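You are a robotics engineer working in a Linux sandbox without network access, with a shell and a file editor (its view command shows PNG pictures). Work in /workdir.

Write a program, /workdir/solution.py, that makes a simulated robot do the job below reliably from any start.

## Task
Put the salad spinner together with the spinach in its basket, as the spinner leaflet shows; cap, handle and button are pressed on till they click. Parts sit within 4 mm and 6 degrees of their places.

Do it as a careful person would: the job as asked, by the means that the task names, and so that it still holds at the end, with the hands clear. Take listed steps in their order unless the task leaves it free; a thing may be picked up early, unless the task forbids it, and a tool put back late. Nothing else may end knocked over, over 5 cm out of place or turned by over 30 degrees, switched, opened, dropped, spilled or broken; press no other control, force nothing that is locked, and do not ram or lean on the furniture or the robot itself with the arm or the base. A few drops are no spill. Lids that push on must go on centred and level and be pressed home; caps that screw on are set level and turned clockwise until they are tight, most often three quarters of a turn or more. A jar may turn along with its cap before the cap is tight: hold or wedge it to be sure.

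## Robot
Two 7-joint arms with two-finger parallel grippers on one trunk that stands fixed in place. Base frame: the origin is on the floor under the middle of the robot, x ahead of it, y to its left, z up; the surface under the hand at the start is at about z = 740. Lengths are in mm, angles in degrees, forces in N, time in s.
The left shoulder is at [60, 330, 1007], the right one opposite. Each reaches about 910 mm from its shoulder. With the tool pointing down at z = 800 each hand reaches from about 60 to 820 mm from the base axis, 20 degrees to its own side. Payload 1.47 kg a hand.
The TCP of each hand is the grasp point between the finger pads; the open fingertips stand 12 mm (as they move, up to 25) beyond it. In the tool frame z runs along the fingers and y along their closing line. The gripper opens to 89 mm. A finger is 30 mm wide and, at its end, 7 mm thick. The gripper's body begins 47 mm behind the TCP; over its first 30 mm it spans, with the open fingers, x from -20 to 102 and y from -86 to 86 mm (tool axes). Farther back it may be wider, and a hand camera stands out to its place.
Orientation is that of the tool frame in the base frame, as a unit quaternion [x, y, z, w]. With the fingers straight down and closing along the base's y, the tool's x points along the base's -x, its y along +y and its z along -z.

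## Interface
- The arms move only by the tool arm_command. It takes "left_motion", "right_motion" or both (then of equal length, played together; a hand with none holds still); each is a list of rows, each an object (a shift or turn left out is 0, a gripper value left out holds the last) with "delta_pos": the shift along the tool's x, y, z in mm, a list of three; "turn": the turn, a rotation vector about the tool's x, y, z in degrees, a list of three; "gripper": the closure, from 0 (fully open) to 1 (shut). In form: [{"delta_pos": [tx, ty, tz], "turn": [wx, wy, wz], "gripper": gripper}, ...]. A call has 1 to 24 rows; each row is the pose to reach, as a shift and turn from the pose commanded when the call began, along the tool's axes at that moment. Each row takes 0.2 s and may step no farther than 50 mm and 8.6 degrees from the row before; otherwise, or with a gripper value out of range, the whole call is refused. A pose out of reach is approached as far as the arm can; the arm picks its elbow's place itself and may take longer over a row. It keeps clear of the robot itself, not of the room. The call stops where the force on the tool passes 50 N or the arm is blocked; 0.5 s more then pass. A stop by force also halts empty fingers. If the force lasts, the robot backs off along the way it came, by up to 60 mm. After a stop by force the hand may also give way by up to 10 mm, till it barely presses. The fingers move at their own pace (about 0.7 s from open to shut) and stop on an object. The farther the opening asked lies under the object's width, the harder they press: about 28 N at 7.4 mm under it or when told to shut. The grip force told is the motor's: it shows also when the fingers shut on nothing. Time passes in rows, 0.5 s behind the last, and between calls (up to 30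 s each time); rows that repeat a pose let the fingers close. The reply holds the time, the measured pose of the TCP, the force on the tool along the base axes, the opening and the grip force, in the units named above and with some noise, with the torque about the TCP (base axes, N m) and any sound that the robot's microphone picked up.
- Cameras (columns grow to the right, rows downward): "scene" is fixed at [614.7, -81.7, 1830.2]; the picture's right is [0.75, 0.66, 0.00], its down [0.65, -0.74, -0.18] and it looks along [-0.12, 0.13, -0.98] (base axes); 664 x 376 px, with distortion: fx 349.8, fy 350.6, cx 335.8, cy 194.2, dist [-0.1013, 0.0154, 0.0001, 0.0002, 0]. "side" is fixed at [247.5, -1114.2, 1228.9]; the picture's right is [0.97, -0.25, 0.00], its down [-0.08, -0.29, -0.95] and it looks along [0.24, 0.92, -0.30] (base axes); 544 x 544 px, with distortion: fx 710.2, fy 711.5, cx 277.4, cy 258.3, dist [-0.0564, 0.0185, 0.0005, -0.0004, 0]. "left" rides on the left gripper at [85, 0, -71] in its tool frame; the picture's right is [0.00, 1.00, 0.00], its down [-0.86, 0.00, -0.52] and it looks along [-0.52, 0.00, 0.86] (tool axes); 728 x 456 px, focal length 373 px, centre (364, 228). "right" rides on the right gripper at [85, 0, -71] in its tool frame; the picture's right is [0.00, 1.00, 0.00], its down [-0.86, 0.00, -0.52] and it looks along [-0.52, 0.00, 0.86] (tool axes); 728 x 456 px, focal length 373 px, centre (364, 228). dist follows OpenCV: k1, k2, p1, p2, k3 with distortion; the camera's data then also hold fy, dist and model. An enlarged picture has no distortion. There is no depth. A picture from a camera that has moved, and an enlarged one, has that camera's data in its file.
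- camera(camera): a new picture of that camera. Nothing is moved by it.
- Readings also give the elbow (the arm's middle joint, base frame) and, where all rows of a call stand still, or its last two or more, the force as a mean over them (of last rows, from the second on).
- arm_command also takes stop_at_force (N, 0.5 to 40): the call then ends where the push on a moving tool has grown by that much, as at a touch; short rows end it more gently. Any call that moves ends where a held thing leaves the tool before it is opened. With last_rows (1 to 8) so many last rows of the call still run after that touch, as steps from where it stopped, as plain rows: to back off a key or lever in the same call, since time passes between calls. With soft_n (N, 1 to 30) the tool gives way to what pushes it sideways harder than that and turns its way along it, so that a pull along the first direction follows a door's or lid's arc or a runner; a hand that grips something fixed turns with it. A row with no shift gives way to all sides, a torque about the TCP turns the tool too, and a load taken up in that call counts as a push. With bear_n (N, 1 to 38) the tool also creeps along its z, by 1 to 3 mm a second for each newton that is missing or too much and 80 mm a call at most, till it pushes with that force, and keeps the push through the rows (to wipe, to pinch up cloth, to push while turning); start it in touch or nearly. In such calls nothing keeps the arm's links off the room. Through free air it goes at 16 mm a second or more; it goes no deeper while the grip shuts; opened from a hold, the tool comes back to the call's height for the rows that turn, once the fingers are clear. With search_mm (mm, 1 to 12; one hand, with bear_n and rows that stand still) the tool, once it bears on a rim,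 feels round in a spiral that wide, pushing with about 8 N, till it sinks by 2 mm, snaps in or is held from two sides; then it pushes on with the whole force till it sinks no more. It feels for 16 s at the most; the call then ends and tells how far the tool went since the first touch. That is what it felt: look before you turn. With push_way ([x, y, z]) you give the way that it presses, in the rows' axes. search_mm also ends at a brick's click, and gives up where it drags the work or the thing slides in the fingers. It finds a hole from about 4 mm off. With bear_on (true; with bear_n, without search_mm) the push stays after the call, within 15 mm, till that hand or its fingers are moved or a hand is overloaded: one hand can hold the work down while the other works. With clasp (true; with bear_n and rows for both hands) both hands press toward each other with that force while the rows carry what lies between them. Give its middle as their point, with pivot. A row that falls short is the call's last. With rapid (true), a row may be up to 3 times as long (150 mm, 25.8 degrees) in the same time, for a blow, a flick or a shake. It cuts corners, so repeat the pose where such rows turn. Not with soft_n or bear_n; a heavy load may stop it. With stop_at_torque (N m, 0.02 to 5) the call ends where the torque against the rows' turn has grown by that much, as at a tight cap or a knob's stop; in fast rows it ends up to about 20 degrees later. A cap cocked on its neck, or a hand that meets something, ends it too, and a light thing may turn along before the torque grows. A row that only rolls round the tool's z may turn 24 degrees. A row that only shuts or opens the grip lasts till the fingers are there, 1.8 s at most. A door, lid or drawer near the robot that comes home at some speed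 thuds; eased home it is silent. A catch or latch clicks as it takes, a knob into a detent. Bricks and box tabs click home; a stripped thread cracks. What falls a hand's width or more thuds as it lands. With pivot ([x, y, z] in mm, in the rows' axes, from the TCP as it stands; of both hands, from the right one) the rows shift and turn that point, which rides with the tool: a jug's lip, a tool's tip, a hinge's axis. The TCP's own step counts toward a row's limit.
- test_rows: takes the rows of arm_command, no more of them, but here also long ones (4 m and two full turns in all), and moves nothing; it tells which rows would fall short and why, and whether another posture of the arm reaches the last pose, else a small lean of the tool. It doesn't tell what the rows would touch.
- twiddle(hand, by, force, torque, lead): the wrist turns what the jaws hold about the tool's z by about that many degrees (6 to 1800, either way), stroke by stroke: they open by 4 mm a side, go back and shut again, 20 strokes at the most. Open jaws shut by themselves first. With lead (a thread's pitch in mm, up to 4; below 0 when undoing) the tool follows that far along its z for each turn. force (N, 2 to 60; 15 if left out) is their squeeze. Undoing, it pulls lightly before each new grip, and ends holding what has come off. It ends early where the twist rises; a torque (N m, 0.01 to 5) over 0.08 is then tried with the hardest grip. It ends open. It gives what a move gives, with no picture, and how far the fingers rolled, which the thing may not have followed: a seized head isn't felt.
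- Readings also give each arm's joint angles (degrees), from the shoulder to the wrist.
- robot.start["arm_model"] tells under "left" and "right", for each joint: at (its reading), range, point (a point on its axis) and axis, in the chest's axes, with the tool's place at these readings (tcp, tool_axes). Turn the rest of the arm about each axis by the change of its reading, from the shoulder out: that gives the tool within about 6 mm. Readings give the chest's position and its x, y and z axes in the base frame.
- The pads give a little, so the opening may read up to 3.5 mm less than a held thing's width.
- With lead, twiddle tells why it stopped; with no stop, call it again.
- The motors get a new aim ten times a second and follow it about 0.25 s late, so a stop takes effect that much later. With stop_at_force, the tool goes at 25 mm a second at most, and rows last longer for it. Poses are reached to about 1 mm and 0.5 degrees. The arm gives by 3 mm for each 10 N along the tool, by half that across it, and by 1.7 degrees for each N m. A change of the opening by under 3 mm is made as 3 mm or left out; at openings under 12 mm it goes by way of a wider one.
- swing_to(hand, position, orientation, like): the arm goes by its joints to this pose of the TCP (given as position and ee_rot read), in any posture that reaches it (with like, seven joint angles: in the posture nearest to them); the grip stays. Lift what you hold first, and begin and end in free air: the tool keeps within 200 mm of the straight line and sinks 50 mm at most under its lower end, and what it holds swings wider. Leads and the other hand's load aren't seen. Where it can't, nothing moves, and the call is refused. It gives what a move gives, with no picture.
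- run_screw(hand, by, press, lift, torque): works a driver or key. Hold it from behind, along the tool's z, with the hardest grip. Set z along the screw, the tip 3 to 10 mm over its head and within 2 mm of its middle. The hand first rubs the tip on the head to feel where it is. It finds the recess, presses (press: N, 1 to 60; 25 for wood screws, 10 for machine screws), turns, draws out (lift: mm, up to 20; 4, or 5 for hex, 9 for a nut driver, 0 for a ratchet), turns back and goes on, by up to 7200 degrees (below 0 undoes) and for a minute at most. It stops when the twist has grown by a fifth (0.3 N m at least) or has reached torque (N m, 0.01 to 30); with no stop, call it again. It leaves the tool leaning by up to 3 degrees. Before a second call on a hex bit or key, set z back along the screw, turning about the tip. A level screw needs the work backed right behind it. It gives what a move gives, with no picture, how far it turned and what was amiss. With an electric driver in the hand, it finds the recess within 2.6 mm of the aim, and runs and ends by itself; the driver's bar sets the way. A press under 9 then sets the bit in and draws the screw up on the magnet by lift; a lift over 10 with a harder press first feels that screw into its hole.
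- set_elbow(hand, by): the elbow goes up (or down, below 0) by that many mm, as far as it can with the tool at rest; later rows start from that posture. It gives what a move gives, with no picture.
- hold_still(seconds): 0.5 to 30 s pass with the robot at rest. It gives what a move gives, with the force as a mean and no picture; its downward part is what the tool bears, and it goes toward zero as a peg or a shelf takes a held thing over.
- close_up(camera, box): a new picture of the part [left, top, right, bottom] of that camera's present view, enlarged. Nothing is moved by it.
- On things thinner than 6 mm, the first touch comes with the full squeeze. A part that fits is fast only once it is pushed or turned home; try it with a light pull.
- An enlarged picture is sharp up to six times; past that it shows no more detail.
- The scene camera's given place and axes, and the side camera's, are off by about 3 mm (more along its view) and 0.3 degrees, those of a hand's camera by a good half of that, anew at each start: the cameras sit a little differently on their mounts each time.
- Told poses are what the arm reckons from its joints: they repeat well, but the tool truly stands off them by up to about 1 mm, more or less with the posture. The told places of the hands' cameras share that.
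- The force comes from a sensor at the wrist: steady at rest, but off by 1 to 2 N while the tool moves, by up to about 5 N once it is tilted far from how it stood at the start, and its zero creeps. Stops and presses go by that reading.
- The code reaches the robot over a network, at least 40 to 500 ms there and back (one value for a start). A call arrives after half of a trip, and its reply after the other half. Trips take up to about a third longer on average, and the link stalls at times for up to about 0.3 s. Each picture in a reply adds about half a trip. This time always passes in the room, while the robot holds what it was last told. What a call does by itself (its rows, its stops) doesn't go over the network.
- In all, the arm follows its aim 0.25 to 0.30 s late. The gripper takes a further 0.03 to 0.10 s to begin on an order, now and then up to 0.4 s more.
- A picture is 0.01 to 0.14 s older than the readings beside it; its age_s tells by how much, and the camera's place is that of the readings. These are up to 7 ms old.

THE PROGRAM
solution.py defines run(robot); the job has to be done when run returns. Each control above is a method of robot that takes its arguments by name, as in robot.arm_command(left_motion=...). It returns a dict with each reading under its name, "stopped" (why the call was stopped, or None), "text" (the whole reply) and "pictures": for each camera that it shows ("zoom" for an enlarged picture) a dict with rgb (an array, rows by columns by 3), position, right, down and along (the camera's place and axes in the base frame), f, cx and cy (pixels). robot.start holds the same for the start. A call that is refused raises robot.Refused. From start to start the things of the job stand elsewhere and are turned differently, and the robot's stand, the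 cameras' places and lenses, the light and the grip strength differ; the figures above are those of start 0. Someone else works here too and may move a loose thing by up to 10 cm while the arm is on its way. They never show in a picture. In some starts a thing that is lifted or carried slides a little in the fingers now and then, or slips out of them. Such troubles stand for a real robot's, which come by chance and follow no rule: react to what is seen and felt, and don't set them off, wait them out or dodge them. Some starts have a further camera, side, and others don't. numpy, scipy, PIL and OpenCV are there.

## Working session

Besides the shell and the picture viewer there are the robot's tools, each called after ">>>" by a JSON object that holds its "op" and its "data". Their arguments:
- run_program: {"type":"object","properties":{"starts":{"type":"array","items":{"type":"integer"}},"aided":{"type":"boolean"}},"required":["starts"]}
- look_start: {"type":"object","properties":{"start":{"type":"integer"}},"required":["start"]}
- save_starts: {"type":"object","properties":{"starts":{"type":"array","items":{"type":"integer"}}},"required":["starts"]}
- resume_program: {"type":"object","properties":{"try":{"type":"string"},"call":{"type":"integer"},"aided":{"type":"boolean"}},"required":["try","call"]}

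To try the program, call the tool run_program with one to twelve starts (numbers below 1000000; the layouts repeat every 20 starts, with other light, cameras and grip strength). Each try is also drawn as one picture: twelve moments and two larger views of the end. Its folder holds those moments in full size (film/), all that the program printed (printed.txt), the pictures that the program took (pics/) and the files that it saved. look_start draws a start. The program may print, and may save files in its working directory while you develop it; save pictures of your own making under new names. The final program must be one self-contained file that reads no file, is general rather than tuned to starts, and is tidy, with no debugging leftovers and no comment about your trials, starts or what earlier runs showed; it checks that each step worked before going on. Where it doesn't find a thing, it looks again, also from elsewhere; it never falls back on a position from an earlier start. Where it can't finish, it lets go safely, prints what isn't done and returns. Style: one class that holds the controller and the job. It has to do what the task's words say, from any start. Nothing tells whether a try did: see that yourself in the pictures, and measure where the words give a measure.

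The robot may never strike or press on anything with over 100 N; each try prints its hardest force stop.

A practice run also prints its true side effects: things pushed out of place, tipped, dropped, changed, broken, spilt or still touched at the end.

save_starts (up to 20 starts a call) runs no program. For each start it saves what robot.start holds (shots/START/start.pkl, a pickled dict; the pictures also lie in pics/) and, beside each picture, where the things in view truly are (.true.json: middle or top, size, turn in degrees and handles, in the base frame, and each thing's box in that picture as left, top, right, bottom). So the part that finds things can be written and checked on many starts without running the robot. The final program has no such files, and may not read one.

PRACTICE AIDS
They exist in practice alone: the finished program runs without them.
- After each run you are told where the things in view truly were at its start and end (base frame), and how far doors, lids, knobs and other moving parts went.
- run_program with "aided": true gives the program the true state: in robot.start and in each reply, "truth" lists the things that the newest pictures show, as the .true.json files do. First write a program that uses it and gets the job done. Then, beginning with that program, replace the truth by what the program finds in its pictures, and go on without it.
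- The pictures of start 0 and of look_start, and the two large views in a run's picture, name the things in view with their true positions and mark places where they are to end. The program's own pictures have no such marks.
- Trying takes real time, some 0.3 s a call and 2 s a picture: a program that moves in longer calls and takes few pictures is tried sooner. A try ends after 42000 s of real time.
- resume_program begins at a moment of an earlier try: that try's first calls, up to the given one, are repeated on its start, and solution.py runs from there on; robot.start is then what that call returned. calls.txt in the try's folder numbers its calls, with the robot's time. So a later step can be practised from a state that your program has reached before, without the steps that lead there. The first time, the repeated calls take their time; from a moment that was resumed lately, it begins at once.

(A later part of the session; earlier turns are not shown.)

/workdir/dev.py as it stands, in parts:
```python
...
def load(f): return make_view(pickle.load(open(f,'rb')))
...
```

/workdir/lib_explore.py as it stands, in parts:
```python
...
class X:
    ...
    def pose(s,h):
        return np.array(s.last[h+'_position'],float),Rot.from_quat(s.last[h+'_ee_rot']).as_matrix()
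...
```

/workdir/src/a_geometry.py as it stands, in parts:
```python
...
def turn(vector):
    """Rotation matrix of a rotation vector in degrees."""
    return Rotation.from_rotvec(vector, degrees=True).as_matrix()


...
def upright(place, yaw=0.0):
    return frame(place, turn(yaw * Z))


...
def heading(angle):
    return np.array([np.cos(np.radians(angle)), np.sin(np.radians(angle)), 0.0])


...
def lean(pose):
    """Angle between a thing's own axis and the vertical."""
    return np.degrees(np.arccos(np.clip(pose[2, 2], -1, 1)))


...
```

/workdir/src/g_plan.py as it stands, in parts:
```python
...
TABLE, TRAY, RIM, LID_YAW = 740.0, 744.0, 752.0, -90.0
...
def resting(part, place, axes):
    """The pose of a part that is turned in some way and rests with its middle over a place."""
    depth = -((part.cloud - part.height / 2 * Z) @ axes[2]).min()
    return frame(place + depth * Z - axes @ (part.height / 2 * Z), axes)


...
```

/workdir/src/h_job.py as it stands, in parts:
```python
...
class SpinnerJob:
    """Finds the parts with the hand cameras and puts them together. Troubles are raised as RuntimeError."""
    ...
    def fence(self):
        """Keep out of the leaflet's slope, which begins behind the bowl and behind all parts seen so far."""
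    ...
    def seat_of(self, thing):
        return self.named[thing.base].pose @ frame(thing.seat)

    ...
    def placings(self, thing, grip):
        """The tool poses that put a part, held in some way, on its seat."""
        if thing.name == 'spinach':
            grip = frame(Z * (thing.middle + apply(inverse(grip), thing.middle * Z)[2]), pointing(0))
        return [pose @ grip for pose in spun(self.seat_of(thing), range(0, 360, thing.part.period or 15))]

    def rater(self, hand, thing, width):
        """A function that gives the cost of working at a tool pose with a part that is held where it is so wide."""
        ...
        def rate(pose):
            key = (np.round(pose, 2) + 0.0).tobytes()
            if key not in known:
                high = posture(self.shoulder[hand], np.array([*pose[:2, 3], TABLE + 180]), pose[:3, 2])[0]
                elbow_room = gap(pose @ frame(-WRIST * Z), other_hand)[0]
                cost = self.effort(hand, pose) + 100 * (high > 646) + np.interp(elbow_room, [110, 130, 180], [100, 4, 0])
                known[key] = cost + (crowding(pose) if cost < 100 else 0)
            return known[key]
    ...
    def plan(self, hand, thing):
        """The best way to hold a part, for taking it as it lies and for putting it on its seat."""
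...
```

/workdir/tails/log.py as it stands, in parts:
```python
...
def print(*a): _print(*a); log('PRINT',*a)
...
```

```bash
cd /workdir && cat src/d_vision.py src/e_search.py
```

```text
# -------------------------------------------------------------------- vision

LENS = frame([85, 0, -71], turn(-31.1 * Y) @ turn(90 * Z))
LENS_SLANT, FOCAL, PICTURE = 31.1, 373.4, np.array([728, 456])


def make_view(picture, tool, opening, mount=LENS, balance=np.ones(3)):
    """A hand camera's picture with the hand's state; balance corrects its colours."""
    camera = tool @ mount
    return Record(rgb=np.float32(picture['rgb'][..., :3] * balance), axes=camera[:3, :3].T, origin=camera[:3, 3],
                  tool=tool, opening=opening, focal=picture['f'],
                  centre=np.array([picture['cx'], picture['cy']]) - 0.5, cache={})


def project(view, points):
    local = (points - view.origin) @ view.axes.T
    return local[..., :2] / np.maximum(local[..., 2:], 1.0) * view.focal + view.centre


def in_picture(view, pixels, border=1):
    rows, columns = view.rgb.shape[:2]
    return ((pixels >= border) & (pixels <= [columns - 1 - border, rows - 1 - border])).all(-1)


def pixels_per_mm(view, point):
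    return view.focal / max((point - view.origin) @ view.axes[2], 1.0)


def sample(image, pixels):
    """Bilinear samples of an image at pixels of any shape."""
    flat = pixels.reshape(-1, 2).astype(np.float32)
    padded = np.resize(flat, (-(-len(flat) // 1024), 1024, 2)) if len(flat) else np.zeros((1, 1024, 2), np.float32)
    values = cv2.remap(image, padded, None, cv2.INTER_LINEAR, borderMode=cv2.BORDER_REPLICATE)
    return values.reshape(-1, *image.shape[2:])[:len(flat)].reshape(*pixels.shape[:-1], *image.shape[2:])


def smooth(view, blur):
    """The picture, blurred, on a scale that gives edges in the shade their due."""
    return cv2.GaussianBlur(16 * np.sqrt(view.rgb + 8), (0, 0), blur)


def tensor(view, blur):
    """Products of the colour gradients: xx, xy, yy."""
    blur = 1.25 ** round(np.log(max(blur, 1.0)) / np.log(1.25))
    if blur not in view.cache:
        gy, gx = np.gradient(smooth(view, blur) * blur, axis=(0, 1))
        view.cache[blur] = np.dstack([(gx * gx).sum(2), (gx * gy).sum(2), (gy * gy).sum(2)]).astype(np.float32)
    return view.cache[blur]


def edge_normals(view, points, along):
    way = unit(project(view, points + 0.1 * along) - project(view, points))
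    return np.stack([-way[..., 1], way[..., 0]], -1)


def edge_score(view, points, along, blur, faint=2.0):
    """How well the picture's edges run along the given ones (about -1 to 1), averaged over the last axis."""
    pixels, n = project(view, points), edge_normals(view, points, along)
    t = sample(tensor(view, blur), pixels)
    total = t[..., 0] + t[..., 2]
    across = t[..., 0] * n[..., 0] ** 2 + 2 * t[..., 1] * n[..., 0] * n[..., 1] + t[..., 2] * n[..., 1] ** 2
    strength = np.sqrt(total) / (np.sqrt(total) + faint)
    score = strength * (2 * (across / (total + 1e-6)) ** 2 - 0.75) / 1.25
    return np.where(in_picture(view, pixels), score, 0).mean(-1)


def nearest_edges(view, image, pixels, normals, reach):
    """Offset along each normal to the clearest edge within reach, and that edge's strength."""
    offsets = np.arange(-np.ceil(reach) - 2, np.ceil(reach) + 3)
    line = pixels[:, None] + normals[:, None] * offsets[:, None]
    side = 1.5 * normals[:, None, ::-1] * [1, -1]
    colours = (sample(image, line - side) + sample(image, line) + sample(image, line + side)) / 3
    slope = np.linalg.norm(colours[:, 2:] - colours[:, :-2], axis=2) / 2
    before, middle, after = slope[:, :-2], slope[:, 1:-1], slope[:, 2:]
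    crest = (middle >= before) & (middle > after) & in_picture(view, line[:, 2:-2])
    merit = crest * np.sqrt(middle) * np.exp(-0.7 * (offsets[2:-2] / reach) ** 2)
    row, best = np.arange(len(pixels)), merit.argmax(1)
    a, b, c = before[row, best], middle[row, best], after[row, best]
    fraction = np.clip(0.5 * (a - c) / np.minimum(a - 2 * b + c, -1e-6), -0.5, 0.5)
    return offsets[2:-2][best] + fraction, b * crest[row, best]


def nudged(pose, change, axes):
    """A pose shifted along and turned about the given axes, at its own origin."""
    return frame(pose[:3, 3] + axes @ change[:3], turn(axes @ change[3:]) @ pose[:3, :3])


def fit(view, shape, guess, spread, others=(), axes=np.eye(3), reach=2.0):
    """Fit a shape to the edges in a view.

    spread: how far the guess may be off (three shifts, three turns, in the given axes);
    reach: how far from the guess, in mm, edges are sought."""
    spread, image, change = np.maximum(np.array(spread, float), 1e-3), smooth(view, 1.0), np.zeros(6)
    for narrowing in (1, 0.7, 0.45, 0.3, 0.2, 0.12):
        pose = nudged(guess, change, axes)
        points, along = contour(view, shape, pose, others)
        if len(points) < 12:
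            break
        world = apply(pose, points)
        pixels, normals = project(view, world), edge_normals(view, world, along @ pose[:3, :3].T)
        span = max(2.5, reach * narrowing * pixels_per_mm(view, world.mean(0)))
        gaps, strength = nearest_edges(view, image, pixels, normals, span)
        probes = [apply(nudged(guess, change + 0.01 * step, axes), points) for step in np.eye(6)]
        slopes = np.stack([((project(view, p) - pixels) * normals).sum(1) / 0.01 for p in probes], 1)
        trust = np.clip((strength - 0.5) / 2.0, 0, 1) * 150 / max(len(points), 150) / span ** 2
        step = np.zeros(6)
        for cut in (1.5, 1.0, 0.7, 0.7):
            weight = trust * np.clip(1 - ((gaps - slopes @ step) / (cut * span)) ** 2, 0, 1) ** 2
            normal = slopes.T @ (slopes * weight[:, None]) + np.diag(spread ** -2)
            step = np.linalg.solve(normal, slopes.T @ (weight * gaps) - change / spread ** 2)
        change += step
    return nudged(guess, change, axes)


def agreement(view, shape, pose, others=(), shifts=np.zeros((1, 3)), blur=0.2):
    """The edge score of a shape at a pose, for each of some shifts; blur in mm. Short outlines count less."""
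    points, along = contour(view, shape, pose, others, most=160)
    if len(points) < 12:
        return np.zeros(len(shifts))
    world = apply(pose, points)
    blur *= pixels_per_mm(view, world.mean(0))
    return edge_score(view, world + shifts[:, None], along @ pose[:3, :3].T, blur) * min(1, len(points) / 45)


def tint(view, colour):
    """How much of a colour each pixel has; a part of that colour stands out by about 1."""
    if colour not in view.cache:
        r, g, b = cv2.split(cv2.GaussianBlur(view.rgb, (0, 0), 0.8))
        green = np.clip((g - np.maximum(0.9 * r, b)) / (g + 15) / 0.25, 0, 1)
        view.cache[colour] = np.float32({
            'green': lambda: green * np.clip((g - 30) / 50, 0, 1),
            'leaf': lambda: green * np.clip((190 - g) / 70, 0, 1),
            'red': lambda: np.clip(((r - np.maximum(g, b)) / (r + 15) - 0.3) / 0.2, 0, 1),
            'orange': lambda: np.clip((np.minimum(r - g, 0.8 * (g - b) * r / (g + 15)) / (r + 15) - 0.1) / 0.2, 0, 1.5),
            'black': lambda: 2 * np.log(270 / (np.maximum(np.maximum(r, g), b) + 15)) * (1 - green),
            'white': lambda: np.minimum(np.minimum(r, g), b) / 25,
        }[colour]())
    return view.cache[colour]


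def stand_out(view, part, feet):
    """How well the part's outline, standing at each of these places, parts its colour from the rest."""
    ways = ring(20)
    sight = feet + part.hull[-1, 1] * Z - view.origin
    slant = sight[:, :2] @ ways.T / -sight[:, 2:]
    radius, height = np.moveaxis(part.hull[(part.hull[:, 0] + slant[..., None] * part.hull[:, 1]).argmax(2)], 2, 0)
    margin = 2.0 + 0.04 * part.hull[:, 0].max()
    levels, seen = [], True
    for offset in (-margin, margin):
        points = feet[:, None] + np.dstack([(radius + offset)[..., None] * ways, height])
        pixels = project(view, points)
        levels.append(sample(tint(view, part.colour), pixels))
        seen = seen & (sample(clear_of_fingers(view), pixels) > 0.5) & in_picture(view, pixels)
    return (np.clip(levels[0] - levels[1], -1, 1) * seen).sum(1) / np.maximum(seen.sum(1), 15)


def clear_of_fingers(view):
    if 'clear' not in view.cache:
        mask = np.ones(view.rgb.shape[:2], np.float32)
        for low, high in finger_boxes(view.opening):
            corners = np.stack(np.meshgrid(*zip(low - 1.5, high + 1.5)), -1).reshape(-1, 3)
            for side in (1, -1):
                pixels = project(view, apply(view.tool, corners * [1, side, 1]))
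                cv2.fillConvexPoly(mask, cv2.convexHull(pixels.astype(np.int32)), 0)
        view.cache['clear'] = mask
    return view.cache['clear']


def spots(view, part, centre, reach, most=4):
    """The likeliest places of a part within reach of a centre, as (score, place), best first."""
    step = 1.5 + part.hull[:, 0].max() / 30
    feet = lattice(centre, reach, step)
    pixels = project(view, feet + part.hull[-1, 1] * Z)
    feet = feet[in_picture(view, pixels)]
    found = []
    scores = stand_out(view, part, feet) if len(feet) else []
    while len(found) < most and len(feet):
        near = lattice(feet[scores.argmax()], step, step / 4)
        fine = stand_out(view, part, near)
        weight = np.exp((fine - fine.max()) / 0.02)
        found.append((fine.max(), weight @ near / weight.sum()))
        others = np.linalg.norm(feet - found[-1][1], axis=1) > 1.5 * part.hull[:, 0].max()
        feet, scores = feet[others], scores[others]
    return sorted(found, key=lambda spot: -spot[0])


def spinach_bearings(view, basket):
    """Where spinach hides the rings and spokes of the basket's floor, as bearings from its hub."""
    patch, angles = lattice(np.zeros(3), 14, 0.6), np.arange(0, 360, 5)
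    offsets = np.array([36 * heading(angle) + patch[np.linalg.norm(patch, axis=1) < 14] for angle in angles])
    points, outward, image = basket[:3, 3] + 3 * Z + offsets, unit(offsets), smooth(view, 1.0)[..., 2]
    a, b = (sample(image, project(view, points + 0.4 * way)) - sample(image, project(view, points - 0.4 * way))
            for way in (outward, np.cross(Z, outward)))
    order = (np.hypot(a, b) * np.cos(4 * np.arctan2(a, b))).sum(1) / (np.hypot(a, b).sum(1) + 1e-6)
    order = ndimage.gaussian_filter1d(order, 3.5, mode='wrap')
    return angles[(order < 0.19) & (order == ndimage.minimum_filter1d(order, 15, mode='wrap'))].tolist()


def lattice(centre, reach, step, axes=np.eye(3)[:2]):
    line = np.arange(-round(reach / step), round(reach / step) + 1) * step
    return centre + np.stack(np.meshgrid(*[line] * len(axes)), -1).reshape(-1, len(axes)) @ axes


def colour_balance(view):
    """Gains that make the palest things in a view, short of glare, neutral."""
    pixels = view.rgb[(view.rgb.max(2) < 250) & (clear_of_fingers(view) > 0)]
    paleness = pixels.min(1)
    pale = np.median(pixels[paleness >= np.percentile(paleness, 88)], 0)
    return np.clip(pale.mean() / pale, 0.75, 1.3)


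FINGER_EDGES = np.array([[[11, 0, -1.55], [-10, 0, -1.55]], [[-14.4, 0, -7], [-14.4, 0, -30]],
                         [[15.2, 6.2, -1.8], [15.2, 3.6, -1.8]], [[15.2, 7.4, -16], [15.2, 7.4, -4]]])


def camera_mount(view):
    """Where a camera truly sits on its hand, from where it sees the outlines of the dark fingers."""
    ends = FINGER_EDGES + [0, view.opening / 2, fingertip(view.opening)]
    ends = apply(view.tool, np.vstack([ends, ends[:, ::-1] * [1, -1, 1]]))
    points = np.linspace(ends[:, 0], ends[:, 1], 16, axis=1).reshape(-1, 3)
    normals = edge_normals(view, points, np.repeat(unit(ends[:, 1] - ends[:, 0]), 16, 0))
    shift = np.zeros(3)
    for spacing in (0.7, 0.2, 0.05):
        light = cv2.GaussianBlur(view.rgb.mean(2), (0, 0), 0.8 + spacing)
        shifts = lattice(shift, 7 * spacing, spacing, view.axes * [[1], [1], [2.3]])
        pixels = project(view, points - shifts[:, None])
        contrast = sample(light, pixels + normals) - sample(light, pixels - normals)
        shift = shifts[np.sqrt(np.maximum(contrast, 0)).mean(1).argmax()]
    return LENS @ frame(view.axes @ shift)


def best_shift(view, shape, poses, shifts, others=(), blur=0.6):
    """Of some poses, each under some shifts, the one that best agrees with the view."""
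    scores = np.array([agreement(view, shape, pose, others, shifts, blur) for pose in poses])
    pose, shift = np.unravel_index(scores.argmax(), scores.shape)
    return shifted(poses[pose], shifts[shift])


def spun(pose, angles):
    return [pose @ upright(np.zeros(3), angle) for angle in angles]


def measure(view, part, guesses, shifts, spread, others=(), axes=np.eye(3), turn_known=True):
    """A part's pose and its edge score. The search starts from each guess under each shift."""
    if not turn_known and part.pitch:
        guesses = [pose for guess in guesses for pose in spun(guess, np.arange(0, part.pitch, part.pitch / 6))]
    shape = part.shape if turn_known else part.body
    pose = best_shift(view, shape, guesses, shifts, others)
    if part.key and not turn_known:
        pose = fit(view, shape, pose, spread, others, axes)
        turns = spun(pose, np.arange(0, part.period, part.pitch or 3))
        pose = best_shift(view, part.key, turns, np.zeros((1, 3)), [*others, (part.body, pose)], blur=0.4)
    pose = fit(view, part.shape, pose, spread, others, axes)
    return pose, agreement(view, part.shape, pose, others)[0]


def right_way_up(view, part, pose, others):
    """A small round part's pose, or the same turned end for end if the view bears out more of its outline so."""
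    def evidence(pose):
        return len(contour(view, part.shape, pose, others)[0]) * (agreement(view, part.shape, pose, others)[0] - 0.35)

    flipped = fit(view, part.shape, pose @ frame(part.height * Z, turn(180 * X)), [2, 2, 2, 3, 3, 3], others)
    return max(pose, flipped, key=evidence)


def coloured(view, part, pose):
    """Whether a view has a part's colour where that part is thought to be."""
    return np.percentile(sample(tint(view, part.colour), project(view, apply(pose, part.cloud))), 80) > 0.3
```

```bash
cd /workdir && cat src/f_arm.py src/g_plan.py; cat plans.py tails/log.py tails/drop.py; cat build.sh lg.sh rv.py dr.py
```

```text
# ------------------------------------------------------------ arms and hands

SIDE = {'left': 1, 'right': -1}
OTHER = {'left': 'right', 'right': 'left'}
WIDEST, WRIST = 88.8, 247.0
PLAIN_POSTURE = [20, -25, 0, 130, 0, 70, 0]
OUT_OF_REACH = 'out of reach'


def pointing(yaw, pitch=0.0):
    """Tool axes: fingers down and camera opposite the yaw, then pitched towards the camera's side."""
    return turn(yaw * Z) @ np.diag([-1.0, 1.0, -1.0]) @ turn(pitch * Y)


def looking(target, distance, yaw, slant):
    """The tool pose whose camera has the target in its middle, slanted so far from the vertical."""
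    axes = pointing(yaw, LENS_SLANT - slant)
    return frame(target - axes @ apply(LENS, distance * Z), axes)


def hand_boxes(opening):
    """The half of a hand on the tool's +y side as boxes (low corner, high corner)."""
    knuckle = 53 + 0.42 * opening
    return np.vstack([finger_boxes(opening), [
        [[-14, 0, -43], [14, knuckle - 11, -34]], [[-14, 0, -75], [14, knuckle, -43]],
        [[-23, 0, -150], [23, 53, -46]], [[-45, 0, -290], [45, 45, -130]],
        [[72, 0, -104], [112, 24, -63]], [[0, 0, -150], [80, 12, -90]], [[-56, 0, -122], [0, 24, -80]]]])


def hand_points(opening):
    """Points all over a hand's surface, in the tool frame."""
    points = []
    for low, high in hand_boxes(opening):
        counts = np.ceil((high - low) / (3 if high[2] > -20 else 7)).astype(int)
        index = np.indices(counts + 1).reshape(3, -1).T
        points.append((low + index / counts * (high - low))[((index == 0) | (index == counts)).any(1)])
    return np.vstack([half * [1, side, 1] for half in points for side in (1, -1)])


def posture(shoulder, place, along):
    """With the TCP at a place and the fingers along a direction: how far the arm is stretched, where the
    tool's x points when the last joint is in the middle of its range, and how far the wrist is bent."""
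    line = place - WRIST * along - shoulder
    across = line - (line @ along) * along
    line = line - 76 * unit(across)
    stretch = np.linalg.norm(line)
    bend = np.degrees(np.arccos(np.clip((stretch ** 2 + 351 ** 2 - 298 ** 2) / (702 * stretch), -1, 1))) + 13
    forearm = turn(bend * unit(np.cross(Z, line))) @ unit(line)
    return stretch, unit(forearm - (forearm @ along) * along), np.degrees(np.arccos(forearm @ along))


def wrist_roll(shoulder, pose):
    middle = posture(shoulder, pose[:3, 3], pose[:3, 2])[1]
    return np.degrees(np.arctan2(-middle @ pose[:3, 1], middle @ pose[:3, 0]))


def rolled(shoulder, place, along, roll):
    middle = posture(shoulder, place, along)[1]
    return frame(place, np.stack([middle, np.cross(along, middle), along], 1) @ turn(roll * Z))


def strain(shoulder, pose):
    """How awkward a pose is for an arm: 0 if it is easy, 100 or more if it is not to be had."""
    stretch, _, bend = posture(shoulder, pose[:3, 3], pose[:3, 2])
    return (np.interp(stretch, [150, 190, 590, 634, 640], [100, 0, 0, 5, 100])
            + np.interp(abs(wrist_roll(shoulder, pose)), [135, 162, 170], [0, 3, 100])
            + np.interp(bend, [6, 12, 22], [100, 10, 0]))


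def gap(a, b):
    """Distance and angle between two poses."""
    return np.linalg.norm((b - a)[:3, 3]), np.linalg.norm(turn_of(inverse(a) @ b))


def between(a, b, share):
    return frame(a[:3, 3] + share * (b - a)[:3, 3], a[:3, :3] @ turn(share * turn_of(inverse(a) @ b)))


def ramped(poses, slope=2.0):
    """A level path, raised so that it never sinks and climbs no steeper than a slope."""
    places = np.array([pose[:3, 3] for pose in poses])
    distances = np.linalg.norm(places[:, None, :2] - places[:, :2], axis=2)
    heights = np.maximum.accumulate((places[:, 2] - slope * distances).max(1))
    return [shifted(pose, (height - pose[2, 3]) * Z) for pose, height in zip(poses, heights)]


def in_steps(poses, shift, angle=7.5):
    """The path through some poses, cut into equal steps no longer than shift and angle."""
    length = np.cumsum([0] + [1e-6 + max(np.divide(gap(a, b), (shift, angle))) for a, b in zip(poses, poses[1:])])
    count = int(np.ceil(length[-1]))
    marks = np.interp(np.arange(1, count + 1) / count * length[-1], length, np.arange(len(poses)) * (1 - 1e-9))
    return [between(poses[int(m)], poses[int(m) + 1], m % 1) for m in marks]


# ------------------------------------------------------------------ the plan

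TABLE, TRAY, RIM, LID_YAW = 740.0, 744.0, 752.0, -90.0
PITCHES = (0, 12, -12, 24, -24)


def step(name, base, seat, width, low, middle, at=0.0, every=15, pitches=PITCHES, mark=None, click=False):
    """A part and its seat in the frame of the part that carries it; mark is what shows that seat.

    The fingers take it where it is so wide, so far out along its x, between the heights low and middle
    and above; they may come at a yaw of every so many degrees and at the given pitches."""
    return Record(name=name, part=PARTS[name], base=base, seat=np.array(seat, float), width=width, low=low,
                  middle=middle, at=at, every=every, pitches=pitches, mark=mark, click=click,
                  pose=None, home=None, taken=False, seated=False, clicked=False)


def leaflet_steps():
    shaft = part('white', [], PARTS['disc'].key, pitch=90, period=90)
    teeth = part('white', [], PARTS['wheel'].body, pitch=12, period=12)
    crank = part('white', [], PARTS['wheel'].shape)
    socket, axle = (part('green', [], [piece]) for piece in PARTS['lid'].key)
    return [
        step('basket', 'bowl', (0, 0, 8), 21, 3.8, 10, pitches=[0]),
        *(step('spinach', 'basket', (31.5, 0, 8), 40, 7.5, 20, pitches=(*PITCHES, 34, -34)) for _ in range(3)),
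        step('disc', 'basket', (0, 0, 66), 8, 25, 32, every=90),
        step('lid', 'disc', (0, 0, 15), 29, 11.5, 19, at=SOCKET, every=180),
        step('gear', 'disc', (0, 0, 25), 24, 1.5, 9, mark=shaft),
        step('wheel', 'lid', (AXLE, 0, 10), 7, 14, 20, at=CRANK, mark=axle),
        step('cap', 'wheel', (0, 0, 15), 19, 1.5, 9, mark=teeth, click=True),
        step('handle', 'wheel', (CRANK, 0, 14), 23, 17.5, 27.5, mark=crank, click=True),
        step('button', 'lid', (SOCKET, 0, 12), 26, 16.5, 24, mark=socket, click=True)]


def grips(thing):
    """The ways to hold a part, as (pitch, tool pose in the part's frame). No pad reaches below thing.low."""
    room = thing.middle - thing.low
    tipped = round(lean(thing.pose)) * (lean(thing.pose) > 30)
    for pitch in sorted({side * tipped + pitch for pitch in thing.pitches for side in (1, -1)}):
        c, s, _ = np.abs(heading(pitch))
        deep = min(room / (c + s), 7.5 if c > s else thing.width / 2 - 2.5)
        aside = np.sign(pitch) * np.clip(15.5 - (room - deep * c) / (s + 1e-9), 0, 13)
        for yaw in range(0, 360, thing.every):
            axes = pointing(yaw + 90, pitch)
            yield pitch, frame([thing.at, 0, thing.middle] + axes @ [aside, 0, deep - fingertip(thing.width)], axes)


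def loose_grips(thing):
    """Ways to hold a small part however it lies, by its sides or its ends, as (width, tool pose)."""
    axis, height = thing.pose[:3, 2], thing.part.height
    for yaw in bearing(axis) + np.arange(0, 360, 15):
        endwise = abs(pointing(yaw)[:, 1] @ axis)
        width, middle = (height, height / 2) if endwise > 0.5 else (thing.width, thing.middle)
        if not 0.15 < endwise < 0.96:
            for axes, aside in product([pointing(yaw, pitch) for pitch in range(-24, 49, 12)], (-11, 0, 11)):
                yield width, frame(apply(thing.pose, middle * Z) + axes @ [aside, 0, 5 - fingertip(width)], axes)


def resting(part, place, axes):
    """The pose of a part that is turned in some way and rests with its middle over a place."""
    depth = -((part.cloud - part.height / 2 * Z) @ axes[2]).min()
    return frame(place + depth * Z - axes @ (part.height / 2 * Z), axes)


def tumbled(part, place):
    """The ways in which a part may lie at a place when it does not stand upright."""
    def height(tilt):
        return apply(resting(part, place, turn(tilt * Y)), part.height / 2 * Z)[2]

    tilts = [8, 16, 24, 32, 40] if part.radius > 15 else [15, 30, min(range(72, 92, 2), key=height)]
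    return [resting(part, place, turn(yaw * Z) @ turn(tilt * Y))
            for tilt in tilts for yaw in range(0, 360, 10 if tilt > 20 else 30)]


def pose_near(view, part, place, others, may_lie):
    """The pose and edge score of a part that rests near a place, upright or else in any way."""
    pose, score = measure(view, part, [upright(place)], lattice(np.zeros(3), 4, 1),
                          [2, 2, 1, 0.3, 0.3, 5 * bool(part.period)], others, turn_known=False)
    if may_lie or score < 0.52:
        other, rival = measure(view, part, tumbled(part, place), lattice(np.zeros(3), 7, 1), [2, 2, 2, 3, 3, 8],
                               others, turn_known=False)
        if rival - 0.07 > score:
            return other, rival - 0.07
    return pose, score


def level(pose, height, yaw, period):
    """A pose set upright at a height, with that of its like turns which is nearest to a yaw."""
    return upright([*pose[:2, 3], height], yaw + (wrap(bearing(pose[:3, 0]) - yaw, period) if period else 0))


def middle_of(thing):
    return apply(thing.pose, thing.part.height / 2 * Z)


CELL, AREA = 2.0, np.array([600, 900])


def cells(points):
    """Where points fall in a map of heights that covers the table."""
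    return tuple(np.clip(np.round(points[..., :2] / CELL + [0, AREA[1] / 2]).astype(int), 0, AREA - 1).T)


def widened(heights, margin):
    size = 2 * round(margin / CELL) + 1
    return cv2.dilate(heights, cv2.getStructuringElement(cv2.MORPH_ELLIPSE, (size, size)))


def sunk(heights, points):
    """How deep the deepest of some points lies in a map of heights."""
    return (heights[cells(points)] - points[:, 2]).max()
# offline: plan every part on every layout from the truth
import sys,glob,pickle,json,time
from dev import *
class R: pass
def job_for(d):
    r=R(); r.start=pickle.load(open(d+'/start.pkl','rb')); j=SpinnerJob(r); T={}
    for f in glob.glob(d+'/pics/*.true.json')+glob.glob(d+'/*.true.json'):
        q=json.load(open(f)); q=q if isinstance(q,list) else q.get('things',q)
        for t in q: T[t['name'],tuple(t['centre'])]=t
    return j,list(T.values())
if __name__=='__main__':
  for d in sorted(glob.glob('shots/*'))[int(sys.argv[1]):int(sys.argv[2])]:
    j,T=job_for(d); out=[]
    b=[t for t in T if t['name'].endswith('bowl')][0]; j.bowl.pose=upright([*b['centre'][:2],TABLE],-90)
    for s in j.steps:
        c=[t for t in T if t['name'].endswith(s.name)]
        if not c: continue
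        t=c[0]; T.remove(t); p=np.array([*t['centre'][:2],TRAY])
        s.pose=resting(s.part,p,84,t['yaw']*7) if s.name=='handle' else upright(p,t['yaw'])
    j.fence(max([j.bowl.pose[0,3]+155]+[t.pose[0,3]+t.part.radius+15 for t in j.steps if t.pose is not None and abs(t.pose[1,3]-j.bowl.pose[1,3])<290]))
    k=0
    for s in j.steps:
        if s.name=='spinach': s.seat=31.5*heading(120*k)+8*Z; k+=1
        if s.pose is not None:
            hand='left' if s.name in('basket','spinach','disc') else 'right'
            try:
                g=j.plan(hand,s); rate=j.rater(hand,s)
                out.append('%s %.0f/%.0f+%.0f'%(s.name[:3],180-lean(s.pose@g),rate(s.pose@g),min(rate(p) for p in j.placings(s,g))))
            except RuntimeError: out.append(s.name+' FAIL')
        s.pose=j.seat_of(s); s.seated=True
    print(d[6:],j.bowl.pose[:2,3],*out,flush=True)


# ---- development logging
import pickle,sys,time,traceback
np.set_printoptions(precision=1,suppress=True,linewidth=200)
_L=open('log.txt','w',buffering=1); _D=Record(k=0,truth=[],job=None,calls=0)
def log(*a): _print(*a,file=_L)
_print=print
def print(*a): _print(*a); log('PRINT',*a)
def _kind(part): return 'bowl' if part is BOWL_FROM_ASIDE else [k for k,p in PARTS.items() if p is part or any(part.shape[0] is b for b in p.shape)][0]
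def _err(kind,pose):
    h=PARTS[kind].height; c=apply(pose,h/2*Z); T=[t for t in _D.truth if t['name'].endswith(kind)]
    if not T: return 'at %s lean %.1f yaw %.1f'%(pose[:3,3],lean(pose),bearing(pose[:3,0]))
    t=min(T,key=lambda t:np.linalg.norm(t['centre']-c)); p=PARTS[kind].period
    if kind=='bowl': c=apply(pose,47.5*Z)
    return 'z %.1f err %s yaw %.1f lean %.1f/%s true %s'%(pose[2,3],c-t['centre'],wrap(bearing(pose[:3,0])-t['yaw'],p) if p else 0,lean(pose),t['tilt'],t['centre'])
def _caller(n=2): return sys._getframe(n).f_code.co_name
_measure=measure
def measure(view,part,*a,**k):
    pose,s=_measure(view,part,*a,**k)
    log('  MEASURE',_caller(),_caller(3),_kind(part),'#%d'%view.k,'score %.2f'%s,_err(_kind(part),pose))
    pickle.dump((_kind(part),pose,a,{q:v for q,v in k.items()}) if 0 else (_kind(part),pose),open('v%03d.fit'%view.k,'wb'))
    return pose,s
_spots=spots
def spots(view,part,centre,reach,most=4):
    r=_spots(view,part,centre,reach,most)
    log('  SPOTS',_caller(),_kind(part),'#%d'%view.k,reach,*['%.2f@%d,%d'%(s,*p[:2]) for s,p in r[:5]], _err('spinach',upright(r[0][1])) if r and part is PARTS['spinach'] and most==1 else '')
    return r
_make_view=make_view
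def make_view(picture,tool,opening,**k):
    v=_make_view(picture,tool,opening,**k); _D.k+=1; v.k=_D.k
    j=_D.job
    pickle.dump(dict(picture,rgb=cv2.imencode('.jpg',picture['rgb'],[cv2.IMWRITE_JPEG_QUALITY,98,cv2.IMWRITE_JPEG_SAMPLING_FACTOR,cv2.IMWRITE_JPEG_SAMPLING_FACTOR_444])[1],tool=tool,opening=opening,lens=k,truth=_D.truth,
        poses=[(t.name,t.pose,t.seated) for t in j.things],why=(_caller(3),_caller(4))),open('v%03d.pkl'%v.k,'wb'))
    return v
class _Robot:
    def __init__(s,r): s.r=r; s.start=r.start; s.Refused=r.Refused
    def __getattr__(s,n):
        f=getattr(s.r,n)
        def call(**k):
            r=f(**k); _D.calls+=1
            if r.get('truth'): _D.truth=r['truth']
            if n=='arm_command':
                h=[q for q in k if q.endswith('_motion')][0][:-7]; rows=k[h+'_motion']
                extra=['TOUCH' if 'as much as was asked' in l else l[:300] for l in r['text'].split('\n') if not l.startswith(('left_','right_','time','chest','left joints','right joints'))]
                st=[x.name for x in traceback.extract_stack()[-7:-2] if x.name not in('follow','persist','run','move','assemble','cross')]
                T=frame(r[h+'_position'],Rotation.from_quat(r[h+'_ee_rot']).as_matrix())
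                log(_D.calls,'%.0fs'%r['time'],h[0],'/'.join(st),len(rows),np.array(r[h+'_position']),'yaw %.0f lean %.0f'%(wrap(bearing(T[:3,1])-90),180-lean(T)),'F',np.array(r[h+'_contact_force']),'o',r[h+'_opening'],r[h+'_grip_force'],'J',*np.round(r[h+'_joint angles']).astype(int).tolist(),*['%s=%s'%(q,v) for q,v in k.items() if q in('bear_n','search_mm')],extra or '')
            elif n=='swing_to': log(_D.calls,'SWING',k['hand'],r[k['hand']+'_joint angles'],r['stopped'])
            return r
        return call
def _wrap(name,after):
    f=getattr(SpinnerJob,name)
    def g(self,*a,**k):
        r=f(self,*a,**k); after(self,r,*a,**k); return r
    g.__code__=g.__code__.replace(co_name='run'); setattr(SpinnerJob,name,g)
_wrap('sight_seat',lambda s,r,hand,t: log('  SEAT',t.name,'#%d'%_D.k,r,_err(t.base,s.named[t.base].pose)))
_wrap('confirm',lambda s,r,hand,t: log('DONE' if t.seated else 'NOTDONE',r,t.name,_err(t.name,t.pose)))
_sb=spinach_bearings
def spinach_bearings(view,b):
    r=_sb(view,b); log('  BEARINGS','#%d'%view.k,[int(a) for a in r],[(round(bearing(np.array(t['centre'])-b[:3,3]))%360,t['centre'][2],t['tilt']) for t in _D.truth if 'spinach' in t['name']]); return r
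def run(robot):
    _D.job=j=SpinnerJob(_Robot(robot)); t0=time.process_time()
    try: j.run()
    except Exception: print(traceback.format_exc()[-900:])
    log('cpu',time.process_time()-t0,'calls',_D.calls)

# ---- development: drops made on purpose, to practise the recovery
DROPS={'gear':2,'wheel':1,'cap':2,'handle':2,'button':2}
SKIP_SPINACH=3
_follow=SpinnerJob.follow; _run=run
def follow(self,hand,path,pace,**o):
    t=self.load(hand)
    if t and pace==25 and self.held.tries==1 and DROPS.get(t.name,0)>0 and gap(self.tool(hand),path[-1])[0]>100:
        DROPS[t.name]-=1
        path=in_steps([self.tool(hand),*path],pace)[:24]; k=_D.rng.integers(max(1,len(path)//2),len(path))
        rows=[{'delta_pos':s[:3,3].tolist(),'turn':turn_of(s).tolist()} for s in [inverse(self.tool(hand))@p for p in path[:k+2]]]
        for r in rows[k:]: r['gripper']=1-(t.width+12)/WIDEST
        at=(path[k]@inverse(self.held.grip))[:3,3]
        self.command(hand,rows); self.robot.hold_still(seconds=2)
        self.robot.camera(camera='scene')
        T=[q for q in _D.truth if q['name'].endswith(t.name)]
        log('DROP',t.name,'row',k,len(path),'from',at,'r %.0f'%np.linalg.norm((at-self.bowl.pose[:3,3])[:2]),[(q['centre'],'tilt',q['tilt'],'r %.0f'%np.linalg.norm((q['centre']-self.bowl.pose[:3,3])[:2])) for q in T])
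        self.check_hold()
    return _follow(self,hand,path,pace,**o)
SpinnerJob.follow=follow
def run(robot):
    _D.job=j=SpinnerJob(_Robot(robot)); _D.rng=np.random.default_rng(int(robot.start['pictures']['scene']['rgb'].sum())); t0=time.process_time()
    _a=j.assemble; j.assemble=lambda t: None if any(t is s for s in j.steps[1:1+SKIP_SPINACH]) else _a(t)
    _p=j.persist
    def persist(action,*a):
        try: return _p(action,*a)
        except RuntimeError as e:
            if not a or a[0].name not in ('gear','cap','handle','button'): raise
            log('PRINT GAVE UP',a[0].name,e)
            if j.held: j.set_down()
    j.persist=persist
    try: j.run()
    except Exception: print(traceback.format_exc()[-900:])
    log('cpu',time.process_time()-t0,'calls',_D.calls)
#!/bin/bash
cd /workdir; cat src/[a-y]_*.py $(for t in "$@"; do echo tails/$t.py; done) > solution.py; python3 -m py_compile solution.py
#!/bin/bash
# lg.sh run from to : compact view of a log
sed -E 's/\["(left|right) joints allow[^"]*"(, )?\]?//; s/stopped in row ([0-9]+) \((left|right) hand\): the force on the tool.*/TOUCH/; s/ J( -?[0-9]+){6}/ J7/; s/  +/ /g' runs/$1*/log.txt | awk -v a=$2 -v b=$3 '/^[0-9]+ /{n=$1} n>=a && n<=b' | cut -c1-${4:-190}
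from dev import *
def run_dir(r): return sorted(glob.glob(f'/workdir/runs/{r}*'))[0]
_M={}
def vload(r,k):
    d=pickle.load(open(f'{run_dir(r)}/v{k:03d}.pkl','rb')); d['rgb']=cv2.imdecode(d['rgb'],1)
    if 'shift' in d['lens']:
        for q in (2,4):
            e=pickle.load(open(f'{run_dir(r)}/v{q:03d}.pkl','rb'))
            if (e['lens']['shift']==d['lens']['shift']).all():
                if (r,q) not in _M: e['rgb']=cv2.imdecode(e['rgb'],1); _M[r,q]=camera_mount(make_view(e,e['tool'],e['opening']))
                d['lens']=dict(mount=_M[r,q],balance=d['lens']['balance']); break
    v=make_view(d,d['tool'],d['opening'],**d['lens']); v.truth=d['truth']; v.poses=d['poses']; v.why=d['why']; v.k=k
    try: v.fit=pickle.load(open(f'{run_dir(r)}/v{k:03d}.fit','rb'))
    except FileNotFoundError: v.fit=None
    return v
def show(v,items=None):
    v2=Record(**vars(v)); v2.rgb=np.clip(v.rgb,0,255)
    im=overlay(v2,items if items is not None else [(PARTS[v.fit[0]].shape,v.fit[1])] if v.fit else [])
    cv2.putText(im,f'{v.k} {v.why}',(5,18),0,0.6,(255,0,255),2); return im
if __name__=='__main__':
    ims=[]; r=None
    for a in sys.argv[3:]:
        if ':' in a: r,a=a.split(':')
        ims.append(show(vload(r,int(a))))
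    sheet(ims,'/workdir/v.png',int(sys.argv[1]),float(sys.argv[2]))
import re,sys,glob
# after each DROP: the first measures of that part
for f in sorted(glob.glob(f'/workdir/runs/{sys.argv[1]}*/log.txt')):
    L=open(f).read().split('\n')
    for i,l in enumerate(L):
        if l.startswith('DROP') and l.split()[1] in sys.argv[2].split(','):
            name=l.split()[1]; print(f.split('/')[3],name,l[l.index('[('):]); n=0
            for m in L[i+1:]:
                if m.startswith(('DROP','DONE')) or n>=int(sys.argv[3]): break
                if 'MEASURE' in m and ' '+name+' #' in m or 'PRINT' in m and 'slipped' not in m:
                    print('   ',re.sub(r'MEASURE |pose_near |score |true.*|yaw \S+ |Trying again: ','',m).replace('  ',' ').strip()); n+=1
```

```bash
cd /workdir && cat dev.py | head -60; nproc; cat > plans.py <<'EOF'
# offline: plan every part on every layout from the truth
import sys,glob,pickle,json,time
from dev import *
class R: pass
def job_for(d):
    r=R(); r.start=pickle.load(open(d+'/start.pkl','rb')); j=SpinnerJob(r); T={}
    for f in glob.glob(d+'/pics/*.true.json')+glob.glob(d+'/*.true.json'):
        q=json.load(open(f)); q=q if isinstance(q,list) else q.get('things',q)
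        for t in q: T[t['name'],tuple(t['centre'])]=t
    T=list(T.values())
    b=[t for t in T if t['name'].endswith('bowl')][0]; j.bowl.pose=upright([*b['centre'][:2],TABLE],-90)
    for s in j.steps:
        c=[t for t in T if t['name'].endswith(s.name)]
        if not c: continue
        t=c[0]; T.remove(t); p=np.array([*t['centre'][:2],TRAY])
        s.pose=resting(s.part,p,turn(t['yaw']*7*Z)@turn(84*Y)) if s.name=='handle' else upright(p,t['yaw'])
        s.home=p
    j.fence()
    return j
if __name__=='__main__':
  for d in sorted(glob.glob('shots/*'))[int(sys.argv[1]):int(sys.argv[2])]:
    j=job_for(d); out=[]; k=0; t0=time.time()
    for s in j.steps:
        if s.name=='spinach': s.seat=31.5*heading(120*k)+8*Z; k+=1
        if s.pose is not None:
            hand='left' if s.name in('basket','spinach','disc') else 'right'
            try:
                h=j.plan(hand,s); g=h.grip; rate=j.rater(hand,s,s.width)
                out.append('%s%s %.0f/%.0f+%.0f'%(s.name[:3],'' if h.tries else ' RIGHTING',180-lean(s.pose@g),rate(s.pose@g),min(rate(p) for p in j.placings(s,g))))
            except RuntimeError: out.append(s.name+' FAIL')
        s.pose=j.seat_of(s); s.seated=True
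    print(d[6:],j.bowl.pose[:2,3],*out,'%.0fs'%(time.time()-t0),flush=True)
EOF
ls shots; (python3 plans.py 0 7 > p1.txt 2>&1 & python3 plans.py 7 14 > p2.txt 2>&1 & python3 plans.py 14 30 > p3.txt 2>&1; wait); cat p1.txt p2.txt p3.txt
```

```text
import glob,pickle,json,sys
_src=''.join(open(f).read() for f in sorted(glob.glob('/workdir/src/[a-y]_*.py')))
exec(compile(_src,'/workdir/built.py','exec'))
open('/workdir/built.py','w').write(_src)
np.set_printoptions(precision=2,suppress=True,linewidth=200)
def load(f): return make_view(pickle.load(open(f,'rb')))
def overlay(view,items,others=(),gamma=0.8,s=1):
    im=(255*(view.rgb/255)**gamma).astype(np.uint8)[:,:,::-1].copy()
    if s!=1: im=cv2.resize(im,None,fx=s,fy=s,interpolation=cv2.INTER_CUBIC)
    for shape,pose in items:
        P,_=contour(view,shape,pose,others)
        for q in (project(view,apply(pose,P))+0.5)*s-0.5: cv2.circle(im,(int(round(q[0]*8)),int(round(q[1]*8))),5,(255,0,255),-1,cv2.LINE_AA,3)
    return im
def sheet(ims,out,cols=3,scale=1):
    h=max(i.shape[0] for i in ims); w=max(i.shape[1] for i in ims)
    W=np.zeros((h*((len(ims)+cols-1)//cols),w*cols,3),np.uint8)
    for k,i in enumerate(ims): W[k//cols*h:k//cols*h+i.shape[0],k%cols*w:k%cols*w+i.shape[1]]=i
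    if scale!=1: W=cv2.resize(W,None,fx=scale,fy=scale,interpolation=cv2.INTER_AREA)
    cv2.imwrite(out,W)
2
0
1
10
11
12
13
14
15
16
17
18
19
2
3
4
5
6
7
8
9
0 [584.  96.] bas 0/0+1 spi 0/0+4 spi 0/0+4 spi 0/0+4 dis 0/0+0 lid 12/0+3 gea 0/0+3 whe 0/0+4 cap 0/0+1 han 0/0+0 but 12/0+1 5s
1 [579.  27.] bas 0/0+1 spi 0/0+4 spi 0/0+12 spi 0/0+12 dis 0/0+0 lid 0/0+1 gea 0/0+1 whe 0/0+4 cap 0/0+1 han 0/0+0 but 0/0+1 6s
10 [571. -12.] bas 0/0+1 spi 0/0+4 spi 0/0+12 spi 0/0+12 dis 0/0+0 lid 0/0+1 gea 0/0+1 whe 12/0+0 cap 0/0+1 han 0/0+1 but 0/0+0 7s
11 [602. -12.] bas 0/0+1 spi 0/2+4 spi 0/0+4 spi 0/0+4 dis 0/0+0 lid 0/0+1 gea 0/0+1 whe 0/0+4 cap 0/1+1 han 0/0+1 but 0/0+0 5s
12 [451.  32.] bas 0/0+1 spi 0/0+4 spi 0/0+12 spi 0/0+12 dis 0/0+0 lid 0/0+1 gea 0/0+1 whe 12/0+0 cap 0/1+1 han 0/0+2 but 0/0+0 6s
13 [632.  31.] bas 0/0+1 spi 0/0+4 spi 0/0+12 spi 0/0+12 dis 0/0+0 lid 12/0+2 gea 0/0+3 whe 0/0+4 cap 0/0+1 han 0/0+0 but 12/0+0 6s
14 [590.  38.] bas 0/0+1 spi 0/0+4 spi 24/2+4 spi 0/0+4 dis 0/0+0 lid 0/0+2 gea 0/0+1 whe 12/0+0 cap 0/0+1 han 0/0+0 but 0/0+2 4s
15 [458.  15.] bas 0/0+1 spi 0/0+4 spi 0/0+12 spi 0/0+12 dis 0/0+0 lid 0/0+1 gea 0/0+1 whe 12/0+0 cap 0/0+1 han 0/0+2 but 0/0+0 6s
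16 [461.  37.] bas 0/0+1 spi 0/0+4 spi 0/0+12 spi 0/0+12 dis 0/0+0 lid 0/0+0 gea 0/0+1 whe 0/0+4 cap 0/0+1 han 0/0+2 but 0/0+0 6s
17 [429.  81.] bas 0/0+1 spi 0/0+4 spi 0/0+12 spi 0/0+12 dis 0/0+0 lid 0/0+0 gea 0/0+1 whe 0/0+4 cap 0/0+1 han 0/0+1 but 0/0+0 6s
18 [609. -67.] bas 0/1+2 spi 24/0+8 spi 0/4+15 spi 0/0+12 dis 0/0+2 lid 0/0+0 gea 0/4+1 whe 0/0+4 cap 0/0+1 han 0/0+1 but 0/0+0 5s
19 [427.  81.] bas 0/0+1 spi 0/0+4 spi 0/0+12 spi 0/0+12 dis 0/0+0 lid 0/0+0 gea 0/0+1 whe 0/0+4 cap 0/0+1 han 0/0+0 but 0/0+0 6s
2 [498.  76.] bas 0/0+1 spi 0/0+4 spi 0/0+4 spi 0/0+4 dis 0/0+0 lid 0/0+1 gea 0/0+1 whe 0/0+4 cap 0/0+1 han 0/0+1 but 0/0+0 6s
3 [620.  25.] bas 0/0+1 spi 0/0+4 spi 0/0+12 spi 0/0+12 dis 0/0+0 lid 0/0+4 gea 0/0+2 whe 0/0+4 cap 0/0+1 han 0/0+1 but 12/0+0 4s
4 [642. -23.] bas 0/0+3 spi 0/2+8 spi 0/0+16 spi 0/0+12 dis 0/0+3 lid 0/0+3 gea 0/0+1 whe 0/0+4 cap 0/0+1 han 0/0+0 but 0/0+3 6s
5 [643.  36.] bas 0/0+1 spi 12/0+4 spi 0/0+13 spi 0/0+12 dis 0/0+0 lid 12/0+3 gea 0/0+5 whe 0/0+4 cap 0/1+2 han 0/0+0 but 12/0+2 5s
6 [494. -16.] bas 0/0+1 spi 0/0+4 spi 0/0+4 spi 0/0+4 dis 0/0+0 lid 0/0+1 gea 0/0+1 whe 12/0+0 cap 0/1+1 han 0/0+1 but 0/0+0 7s
7 [407. -25.] bas 0/0+1 spi 0/0+4 spi 0/0+12 spi 0/0+12 dis 0/0+0 lid 0/0+1 gea 0/0+1 whe 12/0+1 cap 0/0+1 han 0/0+3 but 0/0+0 6s
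8 [565. 113.] bas 0/0+1 spi 0/0+4 spi 0/0+12 spi 0/0+12 dis 0/0+0 lid 12/1+2 gea 0/0+3 whe 0/0+4 cap 0/0+1 han 0/0+0 but 12/0+0 6s
9 [611.  83.] bas 0/0+1 spi 12/0+4 spi 0/0+12 spi 0/0+12 dis 0/0+0 lid 12/0+4 gea 12/0+1 whe 0/0+4 cap 0/0+2 han 0/0+0 but 12/0+2 6s
```

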